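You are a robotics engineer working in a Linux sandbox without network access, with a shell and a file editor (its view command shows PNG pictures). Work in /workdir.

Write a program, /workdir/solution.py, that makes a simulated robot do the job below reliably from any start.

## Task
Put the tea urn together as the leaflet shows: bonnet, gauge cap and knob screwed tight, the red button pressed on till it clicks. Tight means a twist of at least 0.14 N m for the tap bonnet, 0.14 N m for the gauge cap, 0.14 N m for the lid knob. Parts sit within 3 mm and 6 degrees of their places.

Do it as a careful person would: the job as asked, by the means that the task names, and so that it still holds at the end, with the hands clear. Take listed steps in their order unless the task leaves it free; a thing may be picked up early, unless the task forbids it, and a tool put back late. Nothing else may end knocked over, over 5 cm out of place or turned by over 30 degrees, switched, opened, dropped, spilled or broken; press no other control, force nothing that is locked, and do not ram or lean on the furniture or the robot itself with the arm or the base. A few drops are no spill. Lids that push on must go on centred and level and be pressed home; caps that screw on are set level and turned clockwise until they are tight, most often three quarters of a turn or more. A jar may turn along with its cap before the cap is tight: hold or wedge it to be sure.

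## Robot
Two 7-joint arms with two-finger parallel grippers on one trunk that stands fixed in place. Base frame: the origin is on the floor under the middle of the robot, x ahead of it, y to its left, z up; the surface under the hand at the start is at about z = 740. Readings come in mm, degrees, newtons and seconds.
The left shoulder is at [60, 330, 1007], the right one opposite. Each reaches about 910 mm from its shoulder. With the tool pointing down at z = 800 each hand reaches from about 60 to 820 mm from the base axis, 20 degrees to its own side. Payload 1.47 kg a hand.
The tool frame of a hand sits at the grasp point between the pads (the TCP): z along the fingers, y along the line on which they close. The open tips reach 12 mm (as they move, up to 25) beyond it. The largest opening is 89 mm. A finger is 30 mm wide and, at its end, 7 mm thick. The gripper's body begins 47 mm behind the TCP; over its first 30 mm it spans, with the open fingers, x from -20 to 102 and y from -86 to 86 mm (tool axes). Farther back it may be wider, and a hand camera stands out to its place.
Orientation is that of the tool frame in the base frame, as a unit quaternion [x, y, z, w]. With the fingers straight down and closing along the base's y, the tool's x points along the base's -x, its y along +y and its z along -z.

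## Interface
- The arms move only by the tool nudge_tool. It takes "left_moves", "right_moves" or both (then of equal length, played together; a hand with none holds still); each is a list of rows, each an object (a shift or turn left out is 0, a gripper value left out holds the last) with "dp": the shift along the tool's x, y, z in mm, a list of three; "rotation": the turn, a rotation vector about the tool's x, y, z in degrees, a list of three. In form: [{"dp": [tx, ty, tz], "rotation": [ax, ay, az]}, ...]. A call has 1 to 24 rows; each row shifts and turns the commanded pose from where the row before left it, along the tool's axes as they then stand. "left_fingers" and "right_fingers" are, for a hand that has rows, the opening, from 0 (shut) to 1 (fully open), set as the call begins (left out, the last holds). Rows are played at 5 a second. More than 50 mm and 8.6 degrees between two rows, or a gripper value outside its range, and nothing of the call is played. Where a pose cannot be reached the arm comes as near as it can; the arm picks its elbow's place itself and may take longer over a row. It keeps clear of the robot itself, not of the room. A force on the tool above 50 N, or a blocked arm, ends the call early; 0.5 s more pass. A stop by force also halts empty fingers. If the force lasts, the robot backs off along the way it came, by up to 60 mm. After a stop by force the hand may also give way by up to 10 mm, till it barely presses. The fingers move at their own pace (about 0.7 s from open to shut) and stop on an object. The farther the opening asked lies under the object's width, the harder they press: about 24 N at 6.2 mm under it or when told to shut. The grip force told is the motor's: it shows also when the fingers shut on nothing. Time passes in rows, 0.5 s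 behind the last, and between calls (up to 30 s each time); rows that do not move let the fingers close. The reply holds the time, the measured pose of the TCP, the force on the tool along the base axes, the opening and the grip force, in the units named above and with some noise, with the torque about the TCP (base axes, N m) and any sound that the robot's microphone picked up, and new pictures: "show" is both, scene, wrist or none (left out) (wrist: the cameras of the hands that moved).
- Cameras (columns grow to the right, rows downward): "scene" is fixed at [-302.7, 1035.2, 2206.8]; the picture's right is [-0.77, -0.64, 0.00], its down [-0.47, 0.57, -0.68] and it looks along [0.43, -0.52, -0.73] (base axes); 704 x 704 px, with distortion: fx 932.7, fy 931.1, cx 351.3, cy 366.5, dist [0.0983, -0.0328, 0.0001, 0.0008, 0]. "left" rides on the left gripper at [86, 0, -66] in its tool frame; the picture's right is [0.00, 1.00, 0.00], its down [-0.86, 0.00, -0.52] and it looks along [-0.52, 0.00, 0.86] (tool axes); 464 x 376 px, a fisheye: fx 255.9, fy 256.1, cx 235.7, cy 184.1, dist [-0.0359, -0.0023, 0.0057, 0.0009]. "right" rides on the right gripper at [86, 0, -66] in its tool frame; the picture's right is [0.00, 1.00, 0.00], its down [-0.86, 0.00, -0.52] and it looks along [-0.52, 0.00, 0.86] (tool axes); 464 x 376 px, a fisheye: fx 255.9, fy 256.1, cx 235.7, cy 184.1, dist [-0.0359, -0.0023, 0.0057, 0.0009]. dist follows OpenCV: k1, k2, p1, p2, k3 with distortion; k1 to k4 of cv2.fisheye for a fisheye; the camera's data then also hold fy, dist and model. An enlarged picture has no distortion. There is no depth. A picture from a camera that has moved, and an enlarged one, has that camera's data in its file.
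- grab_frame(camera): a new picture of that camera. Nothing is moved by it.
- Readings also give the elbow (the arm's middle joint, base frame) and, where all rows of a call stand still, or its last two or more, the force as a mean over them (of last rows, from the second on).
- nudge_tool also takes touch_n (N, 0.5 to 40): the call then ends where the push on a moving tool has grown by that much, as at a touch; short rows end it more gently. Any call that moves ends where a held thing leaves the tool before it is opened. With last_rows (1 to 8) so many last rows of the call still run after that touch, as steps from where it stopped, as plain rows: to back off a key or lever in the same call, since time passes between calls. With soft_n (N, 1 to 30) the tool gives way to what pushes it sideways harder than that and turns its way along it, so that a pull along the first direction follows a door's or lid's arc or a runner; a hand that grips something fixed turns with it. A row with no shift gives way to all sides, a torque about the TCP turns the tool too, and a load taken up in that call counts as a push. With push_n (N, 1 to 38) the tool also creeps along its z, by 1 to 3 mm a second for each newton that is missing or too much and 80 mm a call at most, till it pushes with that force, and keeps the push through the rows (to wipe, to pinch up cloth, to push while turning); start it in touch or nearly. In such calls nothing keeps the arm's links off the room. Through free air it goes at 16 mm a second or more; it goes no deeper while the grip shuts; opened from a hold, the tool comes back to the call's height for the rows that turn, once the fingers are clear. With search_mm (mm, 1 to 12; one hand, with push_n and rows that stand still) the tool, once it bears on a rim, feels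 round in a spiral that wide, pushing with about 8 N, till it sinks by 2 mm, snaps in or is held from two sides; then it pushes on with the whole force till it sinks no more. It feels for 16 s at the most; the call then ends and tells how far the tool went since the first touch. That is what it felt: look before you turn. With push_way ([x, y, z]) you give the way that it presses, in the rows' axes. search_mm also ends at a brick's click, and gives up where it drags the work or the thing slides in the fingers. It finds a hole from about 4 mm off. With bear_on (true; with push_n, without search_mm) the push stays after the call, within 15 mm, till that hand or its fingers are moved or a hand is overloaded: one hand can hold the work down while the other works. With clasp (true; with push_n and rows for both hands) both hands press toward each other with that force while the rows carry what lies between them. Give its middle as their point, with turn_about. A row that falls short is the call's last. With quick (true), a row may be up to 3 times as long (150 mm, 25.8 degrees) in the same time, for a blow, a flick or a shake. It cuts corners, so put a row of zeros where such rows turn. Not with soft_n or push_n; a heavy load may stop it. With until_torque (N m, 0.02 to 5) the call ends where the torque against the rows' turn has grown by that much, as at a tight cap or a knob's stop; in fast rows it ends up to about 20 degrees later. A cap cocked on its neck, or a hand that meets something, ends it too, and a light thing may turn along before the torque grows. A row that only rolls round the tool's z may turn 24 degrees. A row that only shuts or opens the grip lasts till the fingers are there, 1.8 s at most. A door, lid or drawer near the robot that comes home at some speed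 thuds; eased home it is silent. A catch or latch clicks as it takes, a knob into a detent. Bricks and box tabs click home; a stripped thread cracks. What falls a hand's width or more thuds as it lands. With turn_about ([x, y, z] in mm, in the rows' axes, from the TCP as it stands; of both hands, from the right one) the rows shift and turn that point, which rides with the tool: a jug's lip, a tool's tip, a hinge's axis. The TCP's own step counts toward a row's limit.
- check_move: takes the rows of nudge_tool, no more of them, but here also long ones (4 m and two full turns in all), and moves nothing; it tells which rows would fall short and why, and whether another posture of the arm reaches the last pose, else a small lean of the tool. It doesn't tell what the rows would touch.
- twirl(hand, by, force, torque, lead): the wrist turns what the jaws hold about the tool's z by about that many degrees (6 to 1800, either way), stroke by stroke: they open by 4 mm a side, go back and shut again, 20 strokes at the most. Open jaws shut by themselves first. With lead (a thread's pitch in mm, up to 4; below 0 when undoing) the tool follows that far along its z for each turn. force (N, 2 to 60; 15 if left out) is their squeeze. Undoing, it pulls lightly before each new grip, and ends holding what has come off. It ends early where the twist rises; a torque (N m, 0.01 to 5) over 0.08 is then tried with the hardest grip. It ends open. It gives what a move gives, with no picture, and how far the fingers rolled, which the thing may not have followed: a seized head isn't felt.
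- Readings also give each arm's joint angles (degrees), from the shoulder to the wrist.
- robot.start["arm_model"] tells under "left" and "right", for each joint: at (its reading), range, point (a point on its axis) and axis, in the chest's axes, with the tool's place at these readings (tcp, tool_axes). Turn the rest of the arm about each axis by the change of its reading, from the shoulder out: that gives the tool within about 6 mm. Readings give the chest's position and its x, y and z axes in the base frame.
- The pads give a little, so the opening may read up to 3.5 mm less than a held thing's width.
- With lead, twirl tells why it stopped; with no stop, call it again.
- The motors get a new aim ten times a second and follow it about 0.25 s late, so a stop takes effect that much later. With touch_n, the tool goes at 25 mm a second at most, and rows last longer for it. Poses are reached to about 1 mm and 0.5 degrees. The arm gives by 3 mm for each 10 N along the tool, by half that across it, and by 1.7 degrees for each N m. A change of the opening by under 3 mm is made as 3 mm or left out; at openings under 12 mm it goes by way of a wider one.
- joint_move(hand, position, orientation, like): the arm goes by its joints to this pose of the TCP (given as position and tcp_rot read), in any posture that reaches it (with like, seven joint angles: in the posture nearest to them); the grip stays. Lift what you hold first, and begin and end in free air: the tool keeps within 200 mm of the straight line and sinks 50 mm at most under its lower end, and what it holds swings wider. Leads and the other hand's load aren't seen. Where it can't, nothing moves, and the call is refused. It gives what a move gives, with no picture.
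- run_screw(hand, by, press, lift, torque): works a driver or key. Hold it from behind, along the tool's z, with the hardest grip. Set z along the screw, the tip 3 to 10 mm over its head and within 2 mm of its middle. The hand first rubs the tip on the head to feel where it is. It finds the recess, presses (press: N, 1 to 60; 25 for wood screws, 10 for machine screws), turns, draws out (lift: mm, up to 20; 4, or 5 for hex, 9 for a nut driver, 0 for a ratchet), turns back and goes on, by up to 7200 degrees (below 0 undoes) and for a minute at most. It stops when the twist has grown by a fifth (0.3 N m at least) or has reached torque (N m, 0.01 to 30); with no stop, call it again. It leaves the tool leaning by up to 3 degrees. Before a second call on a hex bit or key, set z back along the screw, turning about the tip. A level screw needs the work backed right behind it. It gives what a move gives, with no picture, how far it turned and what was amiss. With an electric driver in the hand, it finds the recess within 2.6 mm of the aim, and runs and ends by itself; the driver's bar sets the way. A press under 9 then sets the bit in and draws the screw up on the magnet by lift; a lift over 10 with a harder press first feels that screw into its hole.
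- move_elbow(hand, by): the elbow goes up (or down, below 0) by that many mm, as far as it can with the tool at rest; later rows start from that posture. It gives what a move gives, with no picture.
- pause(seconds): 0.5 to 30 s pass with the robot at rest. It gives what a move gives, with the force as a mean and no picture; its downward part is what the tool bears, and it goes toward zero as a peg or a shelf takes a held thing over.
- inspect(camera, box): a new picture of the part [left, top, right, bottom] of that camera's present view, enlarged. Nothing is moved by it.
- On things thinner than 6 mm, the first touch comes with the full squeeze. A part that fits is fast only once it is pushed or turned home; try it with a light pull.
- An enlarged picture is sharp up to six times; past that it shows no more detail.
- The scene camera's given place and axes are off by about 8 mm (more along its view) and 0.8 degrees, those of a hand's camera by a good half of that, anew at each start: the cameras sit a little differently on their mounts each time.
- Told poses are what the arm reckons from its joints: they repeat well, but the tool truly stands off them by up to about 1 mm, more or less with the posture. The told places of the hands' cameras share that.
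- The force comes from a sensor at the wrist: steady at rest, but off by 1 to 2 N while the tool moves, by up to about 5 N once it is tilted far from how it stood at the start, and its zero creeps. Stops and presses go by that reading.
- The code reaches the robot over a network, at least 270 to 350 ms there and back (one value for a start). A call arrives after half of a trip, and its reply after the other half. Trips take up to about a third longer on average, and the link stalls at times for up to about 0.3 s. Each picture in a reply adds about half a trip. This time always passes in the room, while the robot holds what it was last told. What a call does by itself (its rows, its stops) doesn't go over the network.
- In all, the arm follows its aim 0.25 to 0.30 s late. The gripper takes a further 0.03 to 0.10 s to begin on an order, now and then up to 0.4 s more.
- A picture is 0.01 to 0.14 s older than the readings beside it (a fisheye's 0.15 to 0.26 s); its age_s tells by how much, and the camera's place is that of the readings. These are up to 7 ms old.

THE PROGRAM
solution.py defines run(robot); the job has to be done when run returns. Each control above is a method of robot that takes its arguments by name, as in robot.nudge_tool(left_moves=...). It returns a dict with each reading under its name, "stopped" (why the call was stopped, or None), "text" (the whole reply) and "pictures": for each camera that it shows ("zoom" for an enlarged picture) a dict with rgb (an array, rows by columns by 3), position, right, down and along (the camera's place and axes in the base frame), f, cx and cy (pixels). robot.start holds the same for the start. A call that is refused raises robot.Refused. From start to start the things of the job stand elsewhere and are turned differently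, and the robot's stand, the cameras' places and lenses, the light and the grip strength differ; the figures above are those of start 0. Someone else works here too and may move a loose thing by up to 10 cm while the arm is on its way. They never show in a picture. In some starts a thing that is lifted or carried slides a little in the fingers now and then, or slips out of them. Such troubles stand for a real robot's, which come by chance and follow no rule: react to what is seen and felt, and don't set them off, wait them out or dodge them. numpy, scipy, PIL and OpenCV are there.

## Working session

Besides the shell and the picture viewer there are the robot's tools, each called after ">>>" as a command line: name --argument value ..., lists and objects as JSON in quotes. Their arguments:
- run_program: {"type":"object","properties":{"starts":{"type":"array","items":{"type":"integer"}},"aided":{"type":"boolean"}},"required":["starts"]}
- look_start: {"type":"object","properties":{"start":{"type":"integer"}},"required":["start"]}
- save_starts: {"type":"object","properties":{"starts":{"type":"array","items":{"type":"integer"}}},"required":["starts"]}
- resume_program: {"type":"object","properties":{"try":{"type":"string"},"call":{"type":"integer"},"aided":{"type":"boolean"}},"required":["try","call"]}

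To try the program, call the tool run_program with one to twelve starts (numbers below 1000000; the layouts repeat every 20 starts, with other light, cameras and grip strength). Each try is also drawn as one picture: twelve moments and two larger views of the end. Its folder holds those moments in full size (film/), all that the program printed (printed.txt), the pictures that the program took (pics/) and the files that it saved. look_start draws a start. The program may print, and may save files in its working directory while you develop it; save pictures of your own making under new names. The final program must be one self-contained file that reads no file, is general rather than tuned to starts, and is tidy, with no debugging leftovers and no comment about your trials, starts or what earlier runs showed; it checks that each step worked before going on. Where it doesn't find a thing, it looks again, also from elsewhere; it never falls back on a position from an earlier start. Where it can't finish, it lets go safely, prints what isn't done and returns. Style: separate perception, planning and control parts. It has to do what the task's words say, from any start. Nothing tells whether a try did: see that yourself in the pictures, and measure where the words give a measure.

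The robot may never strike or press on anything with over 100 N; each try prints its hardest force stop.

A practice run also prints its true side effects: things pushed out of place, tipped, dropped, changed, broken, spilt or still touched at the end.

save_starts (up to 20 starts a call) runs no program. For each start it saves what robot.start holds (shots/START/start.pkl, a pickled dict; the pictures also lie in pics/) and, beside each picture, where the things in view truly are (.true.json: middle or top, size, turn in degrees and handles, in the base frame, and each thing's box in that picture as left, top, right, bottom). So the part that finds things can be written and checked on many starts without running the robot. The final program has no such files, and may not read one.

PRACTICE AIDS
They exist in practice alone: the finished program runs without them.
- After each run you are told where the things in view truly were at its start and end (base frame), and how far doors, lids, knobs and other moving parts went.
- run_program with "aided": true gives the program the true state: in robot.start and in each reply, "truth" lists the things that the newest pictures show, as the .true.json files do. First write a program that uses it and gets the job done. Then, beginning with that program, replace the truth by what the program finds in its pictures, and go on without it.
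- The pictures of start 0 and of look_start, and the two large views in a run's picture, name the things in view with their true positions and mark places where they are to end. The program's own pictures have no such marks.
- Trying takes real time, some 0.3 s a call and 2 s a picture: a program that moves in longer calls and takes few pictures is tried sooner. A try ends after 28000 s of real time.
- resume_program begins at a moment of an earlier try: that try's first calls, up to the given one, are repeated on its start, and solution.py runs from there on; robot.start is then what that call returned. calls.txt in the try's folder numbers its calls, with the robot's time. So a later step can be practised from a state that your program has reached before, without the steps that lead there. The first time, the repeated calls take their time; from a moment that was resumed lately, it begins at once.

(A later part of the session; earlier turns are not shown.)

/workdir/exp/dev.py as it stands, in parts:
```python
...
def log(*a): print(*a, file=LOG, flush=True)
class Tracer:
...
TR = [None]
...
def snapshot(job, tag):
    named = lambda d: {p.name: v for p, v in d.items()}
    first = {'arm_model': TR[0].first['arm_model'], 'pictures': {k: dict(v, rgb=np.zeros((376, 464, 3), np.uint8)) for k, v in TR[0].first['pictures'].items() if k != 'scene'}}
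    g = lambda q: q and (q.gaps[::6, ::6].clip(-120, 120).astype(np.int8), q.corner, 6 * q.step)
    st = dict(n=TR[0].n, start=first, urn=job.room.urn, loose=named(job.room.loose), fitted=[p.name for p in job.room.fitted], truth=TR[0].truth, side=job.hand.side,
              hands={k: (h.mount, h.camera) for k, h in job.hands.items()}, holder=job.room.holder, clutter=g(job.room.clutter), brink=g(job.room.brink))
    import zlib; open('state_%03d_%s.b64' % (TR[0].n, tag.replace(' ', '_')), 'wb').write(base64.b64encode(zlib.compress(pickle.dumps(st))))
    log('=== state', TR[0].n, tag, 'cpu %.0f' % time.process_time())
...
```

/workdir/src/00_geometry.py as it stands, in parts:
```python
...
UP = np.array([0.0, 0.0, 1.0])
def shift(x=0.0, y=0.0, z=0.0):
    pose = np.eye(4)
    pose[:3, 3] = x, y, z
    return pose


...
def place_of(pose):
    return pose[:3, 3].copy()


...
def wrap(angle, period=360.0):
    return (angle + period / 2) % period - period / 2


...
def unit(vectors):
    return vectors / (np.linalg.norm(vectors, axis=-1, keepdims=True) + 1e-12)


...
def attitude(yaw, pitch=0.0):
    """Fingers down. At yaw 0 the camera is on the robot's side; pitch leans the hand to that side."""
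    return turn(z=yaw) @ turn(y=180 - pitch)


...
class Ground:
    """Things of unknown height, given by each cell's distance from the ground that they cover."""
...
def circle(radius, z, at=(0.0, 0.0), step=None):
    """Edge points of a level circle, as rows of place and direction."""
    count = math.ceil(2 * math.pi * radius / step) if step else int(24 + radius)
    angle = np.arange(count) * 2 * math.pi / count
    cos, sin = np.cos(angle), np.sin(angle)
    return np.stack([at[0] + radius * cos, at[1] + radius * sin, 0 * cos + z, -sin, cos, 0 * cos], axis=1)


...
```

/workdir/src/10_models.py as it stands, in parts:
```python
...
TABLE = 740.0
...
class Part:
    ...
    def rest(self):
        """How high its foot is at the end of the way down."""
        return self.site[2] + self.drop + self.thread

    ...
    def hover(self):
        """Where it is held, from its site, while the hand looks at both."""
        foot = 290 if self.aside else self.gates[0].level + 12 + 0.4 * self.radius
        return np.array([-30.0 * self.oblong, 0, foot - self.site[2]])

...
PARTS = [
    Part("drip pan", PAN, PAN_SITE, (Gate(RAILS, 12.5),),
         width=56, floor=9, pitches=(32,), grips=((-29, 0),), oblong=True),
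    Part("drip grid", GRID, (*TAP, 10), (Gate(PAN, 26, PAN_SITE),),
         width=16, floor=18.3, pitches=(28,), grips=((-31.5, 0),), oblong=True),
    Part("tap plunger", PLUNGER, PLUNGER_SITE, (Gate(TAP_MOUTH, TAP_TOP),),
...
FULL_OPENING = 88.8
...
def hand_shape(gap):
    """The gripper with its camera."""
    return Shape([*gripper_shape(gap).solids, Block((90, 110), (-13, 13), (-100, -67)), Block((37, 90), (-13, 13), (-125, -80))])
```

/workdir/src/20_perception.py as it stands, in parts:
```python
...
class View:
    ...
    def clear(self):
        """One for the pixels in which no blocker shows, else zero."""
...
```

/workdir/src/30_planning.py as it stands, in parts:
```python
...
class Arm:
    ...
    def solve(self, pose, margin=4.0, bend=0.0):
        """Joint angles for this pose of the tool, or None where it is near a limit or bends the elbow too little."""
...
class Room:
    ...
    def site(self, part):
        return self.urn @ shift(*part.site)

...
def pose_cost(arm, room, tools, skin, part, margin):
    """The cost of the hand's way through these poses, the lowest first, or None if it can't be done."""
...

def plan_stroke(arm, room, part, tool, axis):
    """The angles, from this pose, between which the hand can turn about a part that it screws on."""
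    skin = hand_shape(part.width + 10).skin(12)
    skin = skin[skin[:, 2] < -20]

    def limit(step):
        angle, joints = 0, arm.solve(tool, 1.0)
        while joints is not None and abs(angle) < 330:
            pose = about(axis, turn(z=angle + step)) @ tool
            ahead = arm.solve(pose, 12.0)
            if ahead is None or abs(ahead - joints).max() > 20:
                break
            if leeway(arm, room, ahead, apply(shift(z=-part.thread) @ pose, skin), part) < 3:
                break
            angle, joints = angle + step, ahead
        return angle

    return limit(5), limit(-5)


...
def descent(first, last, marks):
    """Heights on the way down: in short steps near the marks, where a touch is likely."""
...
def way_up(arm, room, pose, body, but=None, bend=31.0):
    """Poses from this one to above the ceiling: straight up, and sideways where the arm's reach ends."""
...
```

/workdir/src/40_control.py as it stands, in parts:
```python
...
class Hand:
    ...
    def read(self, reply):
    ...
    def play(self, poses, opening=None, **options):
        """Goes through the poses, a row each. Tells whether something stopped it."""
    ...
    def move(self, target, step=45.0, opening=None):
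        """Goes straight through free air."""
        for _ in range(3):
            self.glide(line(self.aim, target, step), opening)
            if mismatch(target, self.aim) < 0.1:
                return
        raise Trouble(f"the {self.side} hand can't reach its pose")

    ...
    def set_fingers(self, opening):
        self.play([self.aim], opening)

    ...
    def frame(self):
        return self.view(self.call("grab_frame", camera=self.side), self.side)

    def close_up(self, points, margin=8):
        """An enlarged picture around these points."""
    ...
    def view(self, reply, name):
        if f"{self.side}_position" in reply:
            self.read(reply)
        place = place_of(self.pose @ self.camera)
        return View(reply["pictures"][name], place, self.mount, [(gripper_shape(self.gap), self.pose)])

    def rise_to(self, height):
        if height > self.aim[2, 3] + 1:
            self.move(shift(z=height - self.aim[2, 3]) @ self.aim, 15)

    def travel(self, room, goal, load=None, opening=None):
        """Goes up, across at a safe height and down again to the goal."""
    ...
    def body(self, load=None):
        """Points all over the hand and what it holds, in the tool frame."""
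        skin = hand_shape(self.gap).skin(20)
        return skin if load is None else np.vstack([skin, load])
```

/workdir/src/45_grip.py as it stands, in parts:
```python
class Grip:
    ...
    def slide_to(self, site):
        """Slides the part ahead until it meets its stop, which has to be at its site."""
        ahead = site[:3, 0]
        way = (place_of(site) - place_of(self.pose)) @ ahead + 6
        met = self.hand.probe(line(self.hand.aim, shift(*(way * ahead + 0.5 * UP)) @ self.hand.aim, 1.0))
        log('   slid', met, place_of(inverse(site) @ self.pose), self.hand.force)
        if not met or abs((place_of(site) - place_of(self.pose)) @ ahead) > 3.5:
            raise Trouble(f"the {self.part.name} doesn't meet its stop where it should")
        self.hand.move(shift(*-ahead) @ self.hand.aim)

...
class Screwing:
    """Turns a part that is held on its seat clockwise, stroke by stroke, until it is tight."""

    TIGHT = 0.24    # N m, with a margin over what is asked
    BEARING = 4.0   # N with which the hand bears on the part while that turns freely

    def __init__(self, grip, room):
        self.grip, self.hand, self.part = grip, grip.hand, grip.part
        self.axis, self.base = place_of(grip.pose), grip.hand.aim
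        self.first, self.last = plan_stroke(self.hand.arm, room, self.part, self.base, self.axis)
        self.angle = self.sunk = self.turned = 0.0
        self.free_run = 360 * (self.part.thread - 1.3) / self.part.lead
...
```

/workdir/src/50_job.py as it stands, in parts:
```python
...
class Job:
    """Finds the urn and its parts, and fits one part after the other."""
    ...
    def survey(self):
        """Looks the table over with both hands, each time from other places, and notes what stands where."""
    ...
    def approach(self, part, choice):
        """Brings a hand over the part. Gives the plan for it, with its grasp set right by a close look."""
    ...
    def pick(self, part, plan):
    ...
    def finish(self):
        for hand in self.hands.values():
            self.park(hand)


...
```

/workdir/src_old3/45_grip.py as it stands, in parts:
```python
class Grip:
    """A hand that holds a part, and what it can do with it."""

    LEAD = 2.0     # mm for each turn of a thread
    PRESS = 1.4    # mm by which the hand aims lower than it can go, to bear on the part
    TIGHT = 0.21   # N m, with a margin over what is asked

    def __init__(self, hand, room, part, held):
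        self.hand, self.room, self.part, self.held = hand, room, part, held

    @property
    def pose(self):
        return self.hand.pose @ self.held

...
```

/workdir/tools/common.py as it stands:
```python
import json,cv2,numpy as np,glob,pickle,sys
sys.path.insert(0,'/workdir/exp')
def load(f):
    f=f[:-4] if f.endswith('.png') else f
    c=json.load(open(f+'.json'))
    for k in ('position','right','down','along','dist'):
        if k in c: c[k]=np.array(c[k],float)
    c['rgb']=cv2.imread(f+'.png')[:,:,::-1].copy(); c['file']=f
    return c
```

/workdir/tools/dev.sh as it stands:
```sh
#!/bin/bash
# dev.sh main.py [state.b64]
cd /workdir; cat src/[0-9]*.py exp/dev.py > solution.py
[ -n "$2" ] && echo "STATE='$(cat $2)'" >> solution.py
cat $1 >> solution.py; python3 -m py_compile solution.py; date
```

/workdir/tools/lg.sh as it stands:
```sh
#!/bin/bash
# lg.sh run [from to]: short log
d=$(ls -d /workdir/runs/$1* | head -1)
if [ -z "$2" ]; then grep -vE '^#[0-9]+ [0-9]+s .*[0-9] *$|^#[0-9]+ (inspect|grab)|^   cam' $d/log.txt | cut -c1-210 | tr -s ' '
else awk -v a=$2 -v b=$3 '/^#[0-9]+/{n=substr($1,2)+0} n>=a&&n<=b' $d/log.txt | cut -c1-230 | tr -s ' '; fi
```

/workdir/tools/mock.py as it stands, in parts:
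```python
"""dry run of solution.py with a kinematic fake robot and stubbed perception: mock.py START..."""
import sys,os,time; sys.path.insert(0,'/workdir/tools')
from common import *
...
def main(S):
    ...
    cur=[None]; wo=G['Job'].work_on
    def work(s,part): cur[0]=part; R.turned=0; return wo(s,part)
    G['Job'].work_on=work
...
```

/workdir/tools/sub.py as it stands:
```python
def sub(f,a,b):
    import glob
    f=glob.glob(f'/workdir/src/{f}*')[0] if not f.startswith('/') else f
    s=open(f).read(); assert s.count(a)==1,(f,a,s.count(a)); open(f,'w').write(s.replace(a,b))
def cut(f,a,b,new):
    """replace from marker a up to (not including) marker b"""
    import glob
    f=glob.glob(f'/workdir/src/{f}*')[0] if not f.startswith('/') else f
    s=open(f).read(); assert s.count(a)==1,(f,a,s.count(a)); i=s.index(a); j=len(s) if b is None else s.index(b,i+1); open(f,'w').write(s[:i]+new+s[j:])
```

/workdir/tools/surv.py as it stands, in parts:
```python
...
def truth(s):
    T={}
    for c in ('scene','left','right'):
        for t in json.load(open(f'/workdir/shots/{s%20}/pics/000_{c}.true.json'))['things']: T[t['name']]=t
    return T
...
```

```bash
cd /workdir && grep -h '   slid' runs/020_*/log.txt | cut -c1-40 | tr -s ' ' | tr '\n' ';'; echo; for s in 20 22 24 29 30 32 34 35 36 37 38 39; do echo == $s; grep -E 'searched|sunk \[' runs/020_start$s/log.txt | sed -E 's/\] .*(the tool went|felt)/] \1/' | cut -c1-250 | tr -s ' '; done | head -70; tools/lg.sh 020_start38 | grep -E '^cal|TRUTH end|CHECK' | cut -c1-100
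```

```text
 slid True [2.08 0.81 0.55] [-0.1 -0.1; slid True [1.41 0.64 0.36] [-0.1 0. ; slid True [3.74 1.58 0.99] [-0.7 -0.4; slid True [3.18 1.26 1.12] [-1.3 -0.3; slid True [3.55 1.16 0.48] [-0.5 0.1; slid True [2.46 1.23 0.39] [-0.5 0.1; slid True [-1.64 0.72 0.54] [-0.2 -; slid True [2.97 0.55 0.58] [-1.1 -0.8; slid True [2.25 0.44 0.5 ] [-0.4 0. ; slid True [2.07 0.4 0.29] [-0.3 0. ; slid True [2.48 0.56 0.4 ] [-0.1 0.2; slid True [2.67 0.98 0.63] [-0.3 -0.6; slid True [2.19 1.54 0.87] [-0.2 -0.1; slid True [2.25 1.56 0.45] [-0.9 0.3; slid True [2.36 1.42 1.42] [-1.1 0.4; slid True [3.13 0.43 0.52] [-0.7 0. ; slid True [2.84 1.34 0.56] [-0.4 0.1; slid True [3.25 0.84 0.99] [-0.9 0.1;
== 20
 searched [ 562.2 -58.9 1030.3] [2.2 0.1 0.3] 0.0, -190.0] / the right tool went since the first touch: [0.4, -0.4, -2.6] / chest position: [-0.0, -0.0, 1006.9] / chest axes: [[1.0, 0.0, 0.0], [0.0, 1.0, 0.0], [0.0, 0.0, 1.0]] / stopped in row 2 (
 sunk [560.54 -59.99 253.53] [0.3 0.2 0.4]
== 22
== 24
== 29
 searched [320.5 0.3 910.5] [ 0.4 -0.5 0.4] : [70.0, -290.0] / the left tool went since the first touch: [1.0, 0.7, -3.6] / chest position: [0.0, -0.1, 1007.0] / chest axes: [[1.0, 0.0, 0.0], [0.0, 1.0, 0.0], [0.0, 0.0, 1.0]] / stopped in row 2 
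 sunk [321.27 0.5 141.26] [0.3 0.5 0.8]
== 30
 searched [ 461.1 -9.5 1029.5] [-0.7 -0.9 1. ] [170.0, -170.0] / the right tool went since the first touch: [0.4, 0.2, -3.0] / chest position: [0.1, 0.0, 1007.0] / chest axes: [[1.0, 0.0, 0.0], [0.0, 1.0, 0.0], [0.0, 0.0, 1.0]] / stopped in row 
 sunk [460.73 -10.71 252.97] [0.1 0.2 0. ]
== 32
 searched [ 461.3 -159.8 1029.5] [-0.9 -0.8 0.3] 70.0, -180.0] / the right tool went since the first touch: [-0.3, -0.1, -2.8] / chest position: [0.1, 0.2, 1007.0] / chest axes: [[1.0, 0.0, 0.0], [0.0, 1.0, 0.0], [0.0, 0.0, 1.0]] / stopped in row 
 sunk [ 460.11 -160.71 253. ] [-0.3 -0.3 0.1]
== 34
 searched [ 561.5 -110.2 1031.4] [-0.9 -0.4 0.1] 80.0, -190.0] / the right tool went since the first touch: [0.2, 0.1, -2.8] / chest position: [-0.0, -0.0, 1006.9] / chest axes: [[1.0, 0.0, 0.0], [0.0, 1.0, 0.0], [0.0, 0.0, 1.0]] / stopped in row 
 sunk [ 560.56 -110.87 253.1 ] [-0.3 0.2 -0.1]
== 35
== 36
 searched [319. -0.5 910.2] [-0.1 0.6 0.1] [290.0, -70.0] / the right tool went since the first touch: [0.2, -2.2, -3.8] / chest position: [0.1, 0.0, 1006.9] / chest axes: [[1.0, 0.0, 0.0], [0.0, 1.0, 0.0], [0.0, 0.0, 1.0]] / stopped in row 2 (
 sunk [321.26 -0.1 140.8 ] [-0.2 0.5 0.1]
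 searched [ 460.5 -110. 1029.4] [ 0.3 -0.6 0.7] 180.0] / the right tool went since the first touch: [-0.5, -0.2, -2.7] / chest position: [0.2, 0.0, 1006.9] / chest axes: [[1.0, 0.0001, 0.0], [-0.0001, 1.0, 0.0], [0.0, 0.0, 1.0]] / stopped in row 
 sunk [ 459.48 -111.17 252.68] [0.4 0.1 0. ]
== 37
 searched [ 461. -109.7 1029.3] [ 0. -0.2 0.8] 0.0, -180.0] / the right tool went since the first touch: [-0.4, 0.8, -2.6] / chest position: [-0.1, -0.1, 1006.9] / chest axes: [[1.0, 0.0, 0.0], [0.0, 1.0, 0.0], [0.0, 0.0, 1.0]] / stopped in row 
 sunk [ 459.43 -110.53 253.25] [ 0.1 -0.2 -0.2]
== 38
 searched [ 462. -11.9 1032.7] [ 0.5 -0.5 0.1] 180.0, -180.0] / the left tool went since the first touch: [-0.1, -0.8, -2.5] / chest position: [0.1, -0.1, 1007.2] / chest axes: [[1.0, 0.0, 0.0], [0.0, 1.0, 0.0], [0.0, 0.0, 1.0]] / stopped in row
 sunk [460.39 -10.68 253.72] [ 0.1 -0.4 0.2]
== 39
 searched [ 461.2 -110.2 1030.3] [-0.1 0. 0.4] 60.0, -180.0] / the right tool went since the first touch: [-0.3, 0.4, -2.3] / chest position: [-0.1, 0.0, 1007.0] / chest axes: [[1.0, 0.0, 0.0], [0.0, 1.0, 0.0], [0.0, 0.0, 1.0]] / stopped in row 
 sunk [ 459.7 -111.19 253.27] [0.2 0.4 0.4]
cal [1.36 0.77 1.63] [ 0.04 0.54 -0.38] [460.18 99.46 740. ] -0.006569967218525457 0.845392465591430
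cal [-0.64 0.17 -3.21] [0.42 0.69 0.06] [460.61 100.12 740. ] 0.6178183195085951 0.7736626267433167
CHECK drip pan [-0.77 1. 0.74] 0.84
 TRUTH end drip pan [320.0, 100.0, 756.0] z [746.0, 766.0] tilt 0 yaw -90.0 age 0
CHECK tap plunger [0.1 0.94 0.78] 0.96
 TRUTH end tap plunger [320.0, 100.0, 885.0] z [862.0, 908.0] tilt 0 yaw -116.0 age 0
CHECK tap spring [ 0.18 0.64 -0.44] 0.74
 TRUTH end tap spring [319.0, 100.0, 880.0] z [874.0, 887.0] tilt 0 yaw -95.0 age 0
CHECK tap bonnet [-1. 0.2 0.55] 0.71
 TRUTH end tap bonnet [320.0, 100.0, 884.0] z [876.0, 892.0] tilt 0 yaw 36.0 age 0
CHECK red tap button [-0.64 1.37 0.92] 0.93
 TRUTH end red tap button [321.0, 100.0, 906.0] z [899.0, 913.0] tilt 0 yaw 0.0 age 0
CHECK gauge tube [-0.71 -0.61 -0.21] 0.61
 TRUTH end gauge tube [460.0, -10.0, 933.0] z [856.0, 1011.0] tilt 0 yaw -18.0 age 0
CHECK gauge cap [ 0.42 -1.25 0.75] 0.61
 TRUTH end gauge cap [460.0, -12.0, 1002.0] z [988.0, 1016.0] tilt 0 yaw -175.0 age 0
CHECK pump stem [-1.49 -2.17 1.17] 0.91
 TRUTH end pump stem [458.0, 98.0, 911.0] z [850.0, 972.0] tilt 0 yaw -58.0 age 0
CHECK leaf basket [ 0.32 -1.82 0.42] 0.88
 TRUTH end leaf basket [460.0, 98.0, 927.0] z [905.0, 950.0] tilt 0 yaw -111.0 age 0
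CHECK white filter disc [-0.25 -1.99 -0.13] 0.83
 TRUTH end white filter disc [460.0, 98.0, 925.0] z [909.0, 941.0] tilt 0 yaw -139.0 age 0
CHECK water spreader [-0.01 -2.06 0.96] 0.95
 TRUTH end water spreader [460.0, 97.0, 958.0] z [950.0, 966.0] tilt 0 yaw -113.0 age 0
```

```bash
cd /workdir && tools/lg.sh 020_start38 | awk '/state.*gauge cap/{p=1} /state.*pump stem/{p=0} p' | grep -E 'plan|inhand|held|TRUTH|gate|window|stroke|step|regrip' | cut -c1-130; for s in 20 22 24 29 30 32 34 35 36 37 38 39; do echo -n "$s: "; awk '/^=== state/{part=$4" "$5} /^   step/{last[part]=last2[part]" -> "$4; last2[part]=$4} /^   stroke/{tn[part]=$4} END{for(k in last) printf "%s %s (%d); ",k,last[k],tn[k]; print ""}' runs/020_start$s/log.txt; done
```

```text
plan gauge cap left pitch 12 yaw 150 -> 140 risk 3 cost 13 spot None
 TRUTH look gauge cap [614.0, 45.0, 754.0] z [740.0, 768.0] tilt 0 yaw -166.0 age 0
 inhand gauge cap 0.85 0.80 [1.56 0.01 0.58] [ 0.02 -0.1 0. ]
 TRUTH hover gauge cap [460.0, -10.0, 1029.0] z [1015.0, 1043.0] tilt 1 yaw -175.0 age 0
 held [ 459.16 -8.67 1029.18] tilt 0.7
 gate 256.4 (0, 0) True [459.95 -9.57 256.06] [-0.3 -0.2 0.5]
 window 160 -165
 stroke False -165.0 165.0 z -1.1 tw -0.031 0.043 [ 8.1 -4.2 0.2]
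 regrip 29.3 sunk 1.10 [ 1.8 0.2 -0.3]
 stroke False -165.0 490.0 z -1.6 tw 0.026 0.050 [ 0.9 -0.1 -0.3]
 regrip 29.6 sunk 2.70 [ 0.1 -0.1 -0.1]
 stroke False -165.0 815.0 z -1.7 tw 0.010 0.007 [-1.4 -2.2 -0.6]
 regrip 30.0 sunk 4.40 [ 0.4 -0.5 -0.2]
 stroke True 156.0 819.0 z 0.0 tw 0.010 0.011 [ 0. -0.5 -0.4]
 step 153.0 tw 0.023 [-1.3 0.5 5.3] z 252.0
 step 150.0 tw 0.028 [-4.6 5. 11.5] z 251.9
 step 147.0 tw 0.030 [-4.5 4.3 10.3] z 251.9
 step 144.0 tw 0.021 [-4.5 4.3 8.7] z 251.9
 stroke True -83.0 1058.0 z -1.7 tw 0.010 -0.152 [-0.5 -0.3 0.4]
 step -86.0 tw 0.141 [-1. -3.1 4.9] z 250.4
 step -89.0 tw 0.176 [-0.4 -4.2 8.4] z 250.3
 step -92.0 tw 0.181 [-1.5 -3.4 8.2] z 250.2
 step -95.0 tw 0.207 [-0.3 -4.3 7.2] z 250.1
 step -98.0 tw 0.219 [ 0. -4.8 5.2] z 250.0
 step -101.0 tw 0.237 [-0.5 -4.5 5.2] z 249.9
 step -104.0 tw 0.229 [-0.1 -5.3 5.1] z 249.9
 step -107.0 tw 0.227 [ 0.6 -4.3 4.2] z 249.9
 step -110.0 tw 0.162 [ 4.3 -6.1 2.9] z 249.8
 step -113.0 tw 0.169 [ 4.3 -5.3 2.6] z 249.7
 step -116.0 tw 0.066 [ 3.4 -4.9 4.8] z 249.5
 stroke True -119.5 1094.5 z -3.2 tw 0.010 -0.031 [-1. -2.1 -0.5]
 step -122.5 tw 0.534 [ 3.3 -3.3 0.4] z 248.9
 TRUTH end gauge cap [460.0, -12.0, 1002.0] z [988.0, 1016.0] tilt 0 yaw -175.0 age 0
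20: tap bonnet 0.173 -> 0.243 (1063); gauge cap 0.115 -> 0.276 (1064); 
22: lid knob 0.131 -> 0.250 (1427); gauge cap 0.210 -> 0.241 (1068); 
24: tap bonnet 0.050 -> 0.248 (1080); lid knob 0.173 -> 0.244 (1431); gauge cap  -> 0.241 (1066); 
29: tap bonnet 0.222 -> 0.252 (1066); lid knob 0.240 -> 0.270 (1434); gauge cap 0.221 -> 0.241 (1068); 
30: tap bonnet 0.222 -> 0.252 (1067); surveyed cpu 0.230 -> 0.290 (1463); gauge cap 0.197 -> 0.247 (1080); 
32: tap bonnet 0.179 -> 0.669 (1060); lid knob 0.230 -> 0.250 (1428); gauge cap 0.215 -> 0.328 (1065); 
34: tap bonnet  -> 0.243 (1063); gauge cap 0.236 -> 0.248 (1068); 
35: surveyed cpu 0.240 -> 0.260 (1060); gauge cap 0.222 -> 0.424 (1066); 
36: tap bonnet 0.210 -> 0.329 (1070); lid knob 0.172 -> 0.241 (1458); gauge cap 0.212 -> 0.252 (1071); 
37: tap bonnet 0.224 -> 0.254 (1065); lid knob 0.209 -> 0.249 (1424); gauge cap 0.238 -> 0.375 (1064); 
38: tap bonnet 0.220 -> 0.241 (1070); gauge cap 0.066 -> 0.534 (1094); 
39: lid knob 0.036 -> 0.246 (1428); gauge cap 0.205 -> 0.252 (1067); 
```

```bash
cd /workdir && for s in 32 35 39; do echo == $s; grep -B1 -E '^   (step|stroke True)' runs/020_start$s/log.txt | grep -v '^--' | sed -E 's/ p \[[^]]*\]//; s/\{.*\}//' | cut -c1-110 | tr -s ' ' | paste - - | cut -c1-175 | tail -22; done; grep -h -o 'heard.*' runs/020_start*/log.txt | sort | uniq -c
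```

```text
== 32
#206 400s nudge r 12 yaw 28.5 f [-1. 0.6 0.1] m [ 0.03 -0.07 0.03] gap 32.8 28.1 STOP in row 3 (right han	 stroke True 40.0 770.0 z 0.0 tw -0.002 0.029 [-1. 0.6 0.1]
#207 402s nudge r 2 yaw 27.4 f [-2. -2.6 5.9] m [-0.06 0. 0.02] gap 32.8 27.7 	 step 37.0 tw 0.021 [-2. -2.6 5.9] z 139.0
#208 403s nudge r 2 yaw 24.1 f [-1.8 -1.3 4. ] m [-0.06 0. 0.04] gap 32.8 27.2 	 step 34.0 tw 0.041 [-1.8 -1.3 4. ] z 139.0
#209 404s nudge r 2 yaw 21.2 f [-1.8 -1.4 3.9] m [-0.04 -0.02 0.03] gap 32.8 27.4 	 step 31.0 tw 0.031 [-1.8 -1.4 3.9] z 138.9
#210 405s nudge r 2 yaw 18.5 f [-1.5 -1.4 3.7] m [-0.07 -0.02 0.02] gap 32.8 27.7 	 step 28.0 tw 0.021 [-1.5 -1.4 3.7] z 138.9
#223 431s nudge r 12 yaw 9.5 f [ 1.1 0.9 -0.2] m [ 0.01 0.01 -0.12] gap 32.8 28.1 STOP in row 5 (right hand	 stroke True 19.5 1060.5 z -0.1 tw 0.020 -0.119 [ 1.1 0.9 -0.2]
#224 432s nudge r 2 yaw 6.8 f [ 0.3 -0.6 0.2] m [0.08 0.05 0.15] gap 32.8 28.0 	 step 16.5 tw 0.130 [ 0.3 -0.6 0.2] z 135.6
#225 433s nudge r 2 yaw 4.1 f [ 0.1 -2.3 0.4] m [0.17 0.11 0.2 ] gap 32.8 28.1 	 step 13.5 tw 0.180 [ 0.1 -2.3 0.4] z 135.6
#226 434s nudge r 2 yaw 1.2 f [ 0.3 -2.1 2.5] m [-0.05 0.05 0.22] gap 32.8 27.7 	 step 10.5 tw 0.200 [ 0.3 -2.1 2.5] z 135.5
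#227 436s nudge r 2 yaw -1.9 f [-0.4 -1.9 3. ] m [0.05 0. 0.2 ] gap 32.8 28.1 	 step 7.5 tw 0.179 [-0.4 -1.9 3. ] z 135.5
#228 437s nudge r 2 yaw -4.8 f [-0.3 -1.4 3.2] m [0.03 0.01 0.2 ] gap 32.8 28.1 	 step 4.5 tw 0.179 [-0.3 -1.4 3.2] z 135.5
#229 438s nudge r 2 yaw -7.4 f [ 1.7 -4.1 3.4] m [-0.06 0. 0.69] gap 33.2 27.8 	 step 1.5 tw 0.669 [ 1.7 -4.1 3.4] z 135.4
#305 600s nudge r 13 yaw 93.5 f [-0.2 -2.2 0.4] m [ 0.01 0.01 -0.12] gap 29.6 28.7 STOP in row 9 (right han	 stroke True -105.5 1065.5 z -1.6 tw 0.009 -0.122 [-0.2 -2.2 0.4]
#306 601s nudge r 2 yaw 91.3 f [-0.9 -3.4 0.9] m [-0.06 0.03 0.23] gap 29.6 27.8 	 step -108.5 tw 0.217 [-0.9 -3.4 0.9] z 247.3
#307 602s nudge r 2 yaw 88.2 f [-1.6 -3.8 0.7] m [ 0.07 -0.15 0.23] gap 29.6 27.8 	 step -111.5 tw 0.215 [-1.6 -3.8 0.7] z 247.4
#308 604s nudge r 2 yaw 85.6 f [-1.5 -2.8 2.3] m [-0.04 -0.05 0.34] gap 29.6 27.6 	 step -114.5 tw 0.328 [-1.5 -2.8 2.3] z 247.2
#457 929s nudge r 16 yaw 69.8 f [ 0.1 -1. 0.5] m [ 0.1 -0.04 0. ] gap 35.6 27.6 STOP in row 16 (right ha	 stroke True -148.0 1428.0 z -0.8 tw -0.000 -0.001 [ 0.1 -1. 0.5]
#458 930s nudge r 2 yaw 69.4 f [-0.7 -0.5 6.7] m [-0.03 -0.11 0.17] gap 35.6 27.8 	 step -151.0 tw 0.169 [-0.7 -0.5 6.7] z 271.6
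#459 931s nudge r 2 yaw 66.3 f [ 0.6 0. 12.4] m [ 0.03 -0.02 0.08] gap 35.2 26.7 	 step -154.0 tw 0.080 [ 0.6 0. 12.4] z 270.7
#460 932s nudge r 2 yaw 63.5 f [ 0.5 -0.2 12.5] m [0.05 0.03 0.22] gap 34.8 26.6 	 step -157.0 tw 0.220 [ 0.5 -0.2 12.5] z 270.5
#461 934s nudge r 2 yaw 60.7 f [ 0.6 -0.4 12.5] m [0.07 0.04 0.23] gap 34.8 26.0 	 step -160.0 tw 0.230 [ 0.6 -0.4 12.5] z 270.5
#462 935s nudge r 2 yaw 57.6 f [-0.2 -1.1 14.3] m [ 0.1 -0.04 0.25] gap 34.8 26.2 	 step -163.0 tw 0.250 [-0.2 -1.1 14.3] z 270.4
== 35
#345 659s nudge r 12 yaw -51.2 f [ 0.1 -0.2 0.3] m [ 0.04 -0.03 -0.01] gap 33.5 27.6 STOP in row 12 (right h	 stroke True -40.5 1060.5 z -0.5 tw -0.010 -0.010 [ 0.1 -0.2 0.3]
#346 661s nudge r 2 yaw -53.7 f [ 0.2 -0.2 0.4] m [ 0. -0.02 0.17] gap 33.5 27.5 	 step -43.5 tw 0.180 [ 0.2 -0.2 0.4] z 134.9
#347 662s nudge r 2 yaw -56.6 f [ 0. -0.2 0.3] m [-0.02 -0.02 0.21] gap 33.5 28.1 	 step -46.5 tw 0.220 [ 0. -0.2 0.3] z 134.9
#348 663s nudge r 2 yaw -59.8 f [-1. -1.2 3. ] m [-0.07 0.01 0.23] gap 33.5 27.6 	 step -49.5 tw 0.240 [-1. -1.2 3. ] z 134.9
#349 664s nudge r 2 yaw -62.9 f [-0.9 -1.6 2.9] m [0.01 0. 0.25] gap 33.5 28.1 	 step -52.5 tw 0.260 [-0.9 -1.6 2.9] z 134.9
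#475 908s nudge r 16 yaw 109.1 f [-0.7 1.5 0.8] m [-0.03 -0.04 -0.17] gap 29.2 27.7 STOP in row 10 (right h	 stroke True -91.0 1066.0 z -1.6 tw 0.007 -0.169 [-0.7 1.5 0.8]
#476 909s nudge r 2 yaw 106.6 f [-0.5 -0.1 0.3] m [ 0.04 -0.09 0.15] gap 29.2 27.9 	 step -94.0 tw 0.142 [-0.5 -0.1 0.3] z 248.0
#477 910s nudge r 2 yaw 103.8 f [-0.3 -0.2 0.4] m [ 0.02 -0.09 0.16] gap 29.2 27.9 	 step -97.0 tw 0.152 [-0.3 -0.2 0.4] z 248.0
#478 911s nudge r 2 yaw 100.7 f [-0.6 0. 2.1] m [-0.01 -0.05 0.21] gap 29.2 28.4 	 step -100.0 tw 0.202 [-0.6 0. 2.1] z 247.9
#479 913s nudge r 2 yaw 97.9 f [-0.4 0.1 2.9] m [ 0.01 -0.09 0.22] gap 29.2 27.7 	 step -103.0 tw 0.212 [-0.4 0.1 2.9] z 248.0
#480 914s nudge r 2 yaw 94.9 f [-0.5 -0.1 2.8] m [ 0.03 -0.07 0.23] gap 29.2 27.9 	 step -106.0 tw 0.222 [-0.5 -0.1 2.8] z 248.0
#481 915s nudge r 2 yaw 91.8 f [ 0.4 -0.9 6.1] m [-0.02 -0.05 0.43] gap 29.2 27.7 	 step -109.0 tw 0.424 [ 0.4 -0.9 6.1] z 247.8
== 39
#468 926s nudge r 13 yaw 91.1 f [0.4 1.6 0. ] m [-0.02 0.06 -0.2 ] gap 28.8 27.8 STOP in row 10 (right hand)	 stroke True -107.0 1067.0 z -1.4 tw -0.014 -0.197 [0.4 1.6 0. ]
#469 928s nudge r 2 yaw 89.1 f [0.1 0.4 0.1] m [-0.05 0.06 0.19] gap 28.8 27.6 	 step -110.0 tw 0.205 [0.1 0.4 0.1] z 248.8
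#470 929s nudge r 2 yaw 86.2 f [-1.1 -0.6 3.7] m [-0.07 0.14 0.24] gap 28.8 28.1 	 step -113.0 tw 0.252 [-1.1 -0.6 3.7] z 248.7
#678 1363s nudge r 24 yaw 20.0 f [ 0. -0.4 0.2] m [-0.05 0.1 -0.03] gap 34.8 27.8 STOP in row 3 (right ha	 stroke True 158.0 492.0 z 0.0 tw -0.009 -0.029 [ 0. -0.4 0.2]
#679 1364s nudge r 2 yaw 15.0 f [-4. -2.2 9.9] m [-0.15 0.29 0.03] gap 34.8 27.8 	 step 155.0 tw 0.045 [-4. -2.2 9.9] z 277.8
#680 1365s nudge r 2 yaw 12.3 f [-5.9 -2.4 18.1] m [-0.17 0.26 0.02] gap 34.8 28.4 	 step 152.0 tw 0.036 [-5.9 -2.4 18.1] z 277.8
#681 1367s nudge r 2 yaw 9.3 f [-5.5 -2.5 18.4] m [-0.16 0.32 0.02] gap 34.8 27.6 	 step 149.0 tw 0.037 [-5.5 -2.5 18.4] z 277.7
#682 1368s nudge r 2 yaw 6.3 f [-4.7 -1.9 17. ] m [-0.15 0.25 0.02] gap 34.8 27.5 	 step 146.0 tw 0.036 [-4.7 -1.9 17. ] z 277.7
#694 1412s nudge r 16 yaw 91.8 f [-0.4 -0.5 1.4] m [-0.01 0.08 0. ] gap 35.7 28.2 STOP in row 14 (right h	 stroke True -128.5 1428.5 z -0.7 tw 0.010 -0.001 [-0.4 -0.5 1.4]
#695 1413s nudge r 2 yaw 89.5 f [-2.1 -1. 8.3] m [0. 0.35 0.26] gap 35.7 27.9 	 step -131.5 tw 0.246 [-2.1 -1. 8.3] z 274.2
     20 heard: snap']
      2 heard: thud']
```

```bash
cd /workdir
ls runs/020_start39/pics | tail -4; python3 - <<'E'
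import pickle,zlib,base64,glob
st=pickle.loads(zlib.decompress(base64.b64decode(open(sorted(glob.glob('/workdir/runs/020_start39/state_*'))[-1]).read())))
for k in ('tap plunger','tea urn','gauge tube'): print(st['truth'][k])
print(list(st['truth']))
E
```

```text
725_zoom.json
725_zoom.png
761_zoom.json
761_zoom.png
{'name': 'tap plunger', 'centre': [266.0, -19.0, 749.0], 'size': [16.0, 16.0, 46.0], 'yaw': 116.0, 'tilt': 87, 'foot_top_z': [739.0, 760.0], 'n': 702}
{'name': 'tea urn', 'centre': [410.0, -18.0, 868.0], 'size': [206.0, 270.0, 256.0], 'yaw': -90.0, 'tilt': 0, 'foot_top_z': [740.0, 996.0], 'n': 701}
{'name': 'gauge tube', 'centre': [461.0, -111.0, 933.0], 'size': [12.0, 12.0, 155.0], 'yaw': -99.0, 'tilt': 0, 'foot_top_z': [856.0, 1011.0], 'n': 702}
['drip pan', 'drip grid', 'tap plunger', 'tap spring', 'gauge tube', 'pump stem', 'leaf basket', 'white filter disc', 'water spreader', 'sealing ring', 'urn lid', 'tap bonnet', 'red tap button', 'gauge cap', 'lid knob', 'tea urn', 'tube holder', 'red pickle pot', 'green chutney pot', 'empty tier', 'tea urn leaflet', 'green tin lid', 'red tin lid']
```

```bash
cd /workdir && cat > /tmp/e.py <<'E'
import sys; sys.path.insert(0,'/workdir/tools')
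from sub import *
sub('10','foot = 290 if self.aside else self.gates[0].level + 12 + 0.4 * self.radius','foot = 290 if self.aside else max(54, self.gates[0].level + 12 + 0.4 * self.radius)')
sub('45','TIGHT = 0.24 ','TIGHT = 0.21 ')
sub('45','''        if not met or abs((place_of(site) - place_of(self.pose)) @ ahead) > 3.5:''','''        if not met or (place_of(site) - place_of(self.pose)) @ ahead > 2.5:''')
sub('45','@ ahead + 6\n','@ ahead + 8\n')
sub('30','''def plan_stroke(''','''def plan_looks(arm, room, point, height, count=3):
    """Poses at this height from which the hand sees a point on the table well, from sides that lie far apart."""
    skin, choices = hand_shape(FULL_OPENING).skin(20), []
    for yaw, pitch in itertools.product(range(0, 360, 30), (0, 25)):
        tool = shift(*point[:2], TABLE) @ attitude(yaw, pitch) @ shift(z=-height)
        cost = pose_cost(arm, room, [tool], skin, None, 12.0)
        if cost is not None and way_up(arm, room, tool, skin):
            choices.append((cost + pitch / 5, yaw, tool))
    looks = []
    for _, yaw, tool in sorted(choices, key=lambda choice: choice[0]):
        if all(abs(wrap(yaw - other)) >= 90 for other, _ in looks):
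            looks.append((yaw, tool))
    return sorted((tool for _, tool in looks[:count]), key=lambda tool: arm.solve(tool)[6])


def plan_stroke(''')
E
python3 /tmp/e.py; cat > exp/d1.py <<'E'

def run(robot):
    TR[0] = Tracer(robot); job = Job(TR[0]); room = job.room
    rng = np.random.default_rng(int(robot.start['pictures']['left']['f'] * 1000))
    for hand in job.hands.values(): hand.rise_to(TABLE + 390)
    job.survey(); records = []
    def keep(view): return dict(view.__dict__, image=None, blockers=[p for _, p in view.blockers])
    for i in rng.permutation(15):
        part = PARTS[i]
        try:
            if part not in room.loose: continue
            plan = job.approach(part, 0); job.pick(part, plan); hand = job.hand; start = job.origin
            h = rng.choice([130, 220, 300]); way = way_up(hand.arm, room, hand.aim, hand.body(job.grip.load))
            top = way[1] if len(way) == 2 else way[-1]
            if len(way) == 2: hand.rise_to(min(top[2, 3], hand.aim[2, 3] + h - job.grip.foot))
            else:
                for pose in way[1:]: hand.move(pose)
            h = job.grip.foot; inward = unit((np.array([430, 330 * hand.arm.sign, 0]) - place_of(hand.aim)) * (1, 1, 0))
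            d = 60 * inward if h > 270 else 40 * UP
            try: hand.play([shift(*(k * d / 2)) @ hand.aim for k in (1, 2)], part.width + 3.5)
            except Trouble: pass
            job.grip = None; hand.set_fingers(FULL_OPENING); hand.rest(3); first = hand.frame()
            t = TR[0].truth[part.name]; log('DROPPED', part.name, 'h %.0f' % h, 'from', place_of(start), t, hand.sounds[-1:]); hand.sounds.clear()
            c = np.array(t['centre']); views = []
            if c[2] > 730:
                for tool in plan_looks(hand.arm, room, c, 85 + 0.8 * part.shape.size):
                    hand.travel(room, tool, opening=FULL_OPENING); hand.rest()
                    views.append(hand.close_up(c + circle(part.shape.size * 0.7 + 25, 0)[:, :3]))
            records.append(dict(name=part.name, h=h, start=start, truth=TR[0].truth[part.name], first=keep(first), views=[keep(v) for v in views], loose={p.name: v for p, v in room.loose.items()}))
            room.clutter = Ground(np.minimum(room.clutter.gaps, np.hypot(*np.meshgrid(room.clutter.corner[0] + room.clutter.step * np.arange(room.clutter.gaps.shape[1]) - c[0], room.clutter.corner[1] + room.clutter.step * np.arange(room.clutter.gaps.shape[0]) - c[1])) + 10), room.clutter.corner, room.clutter.step)
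        except Exception as e:
            log(traceback.format_exc())
            try: job.grip = None; job.hand.set_fingers(FULL_OPENING if job.hand.aim[2, 3] > 850 else job.hand.gap + 8)
            except Exception: pass
    pickle.dump(records, open('drops.pkl', 'wb'))
    log('FINAL SURVEY'); job.survey(); job.finish(); snapshot(job, 'end'); print(len(records))
E
tools/dev.sh exp/d1.py; sed -i 's/^    def work(s,part): cur\[0\]=part; R.turned=0; return wo(s,part)/&\n    ap=G["Job"].approach\n    def appr(s,part,*a): cur[0]=part; return ap(s,part,*a)\n    G["Job"].approach=appr/' tools/mock.py; python3 tools/mock.py 3; grep -A8 Traceback /tmp/mock3/log.txt | head -30
```

```text
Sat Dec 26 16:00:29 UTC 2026
15
mock 3 done 928 s, 619 calls, cpu 24
```

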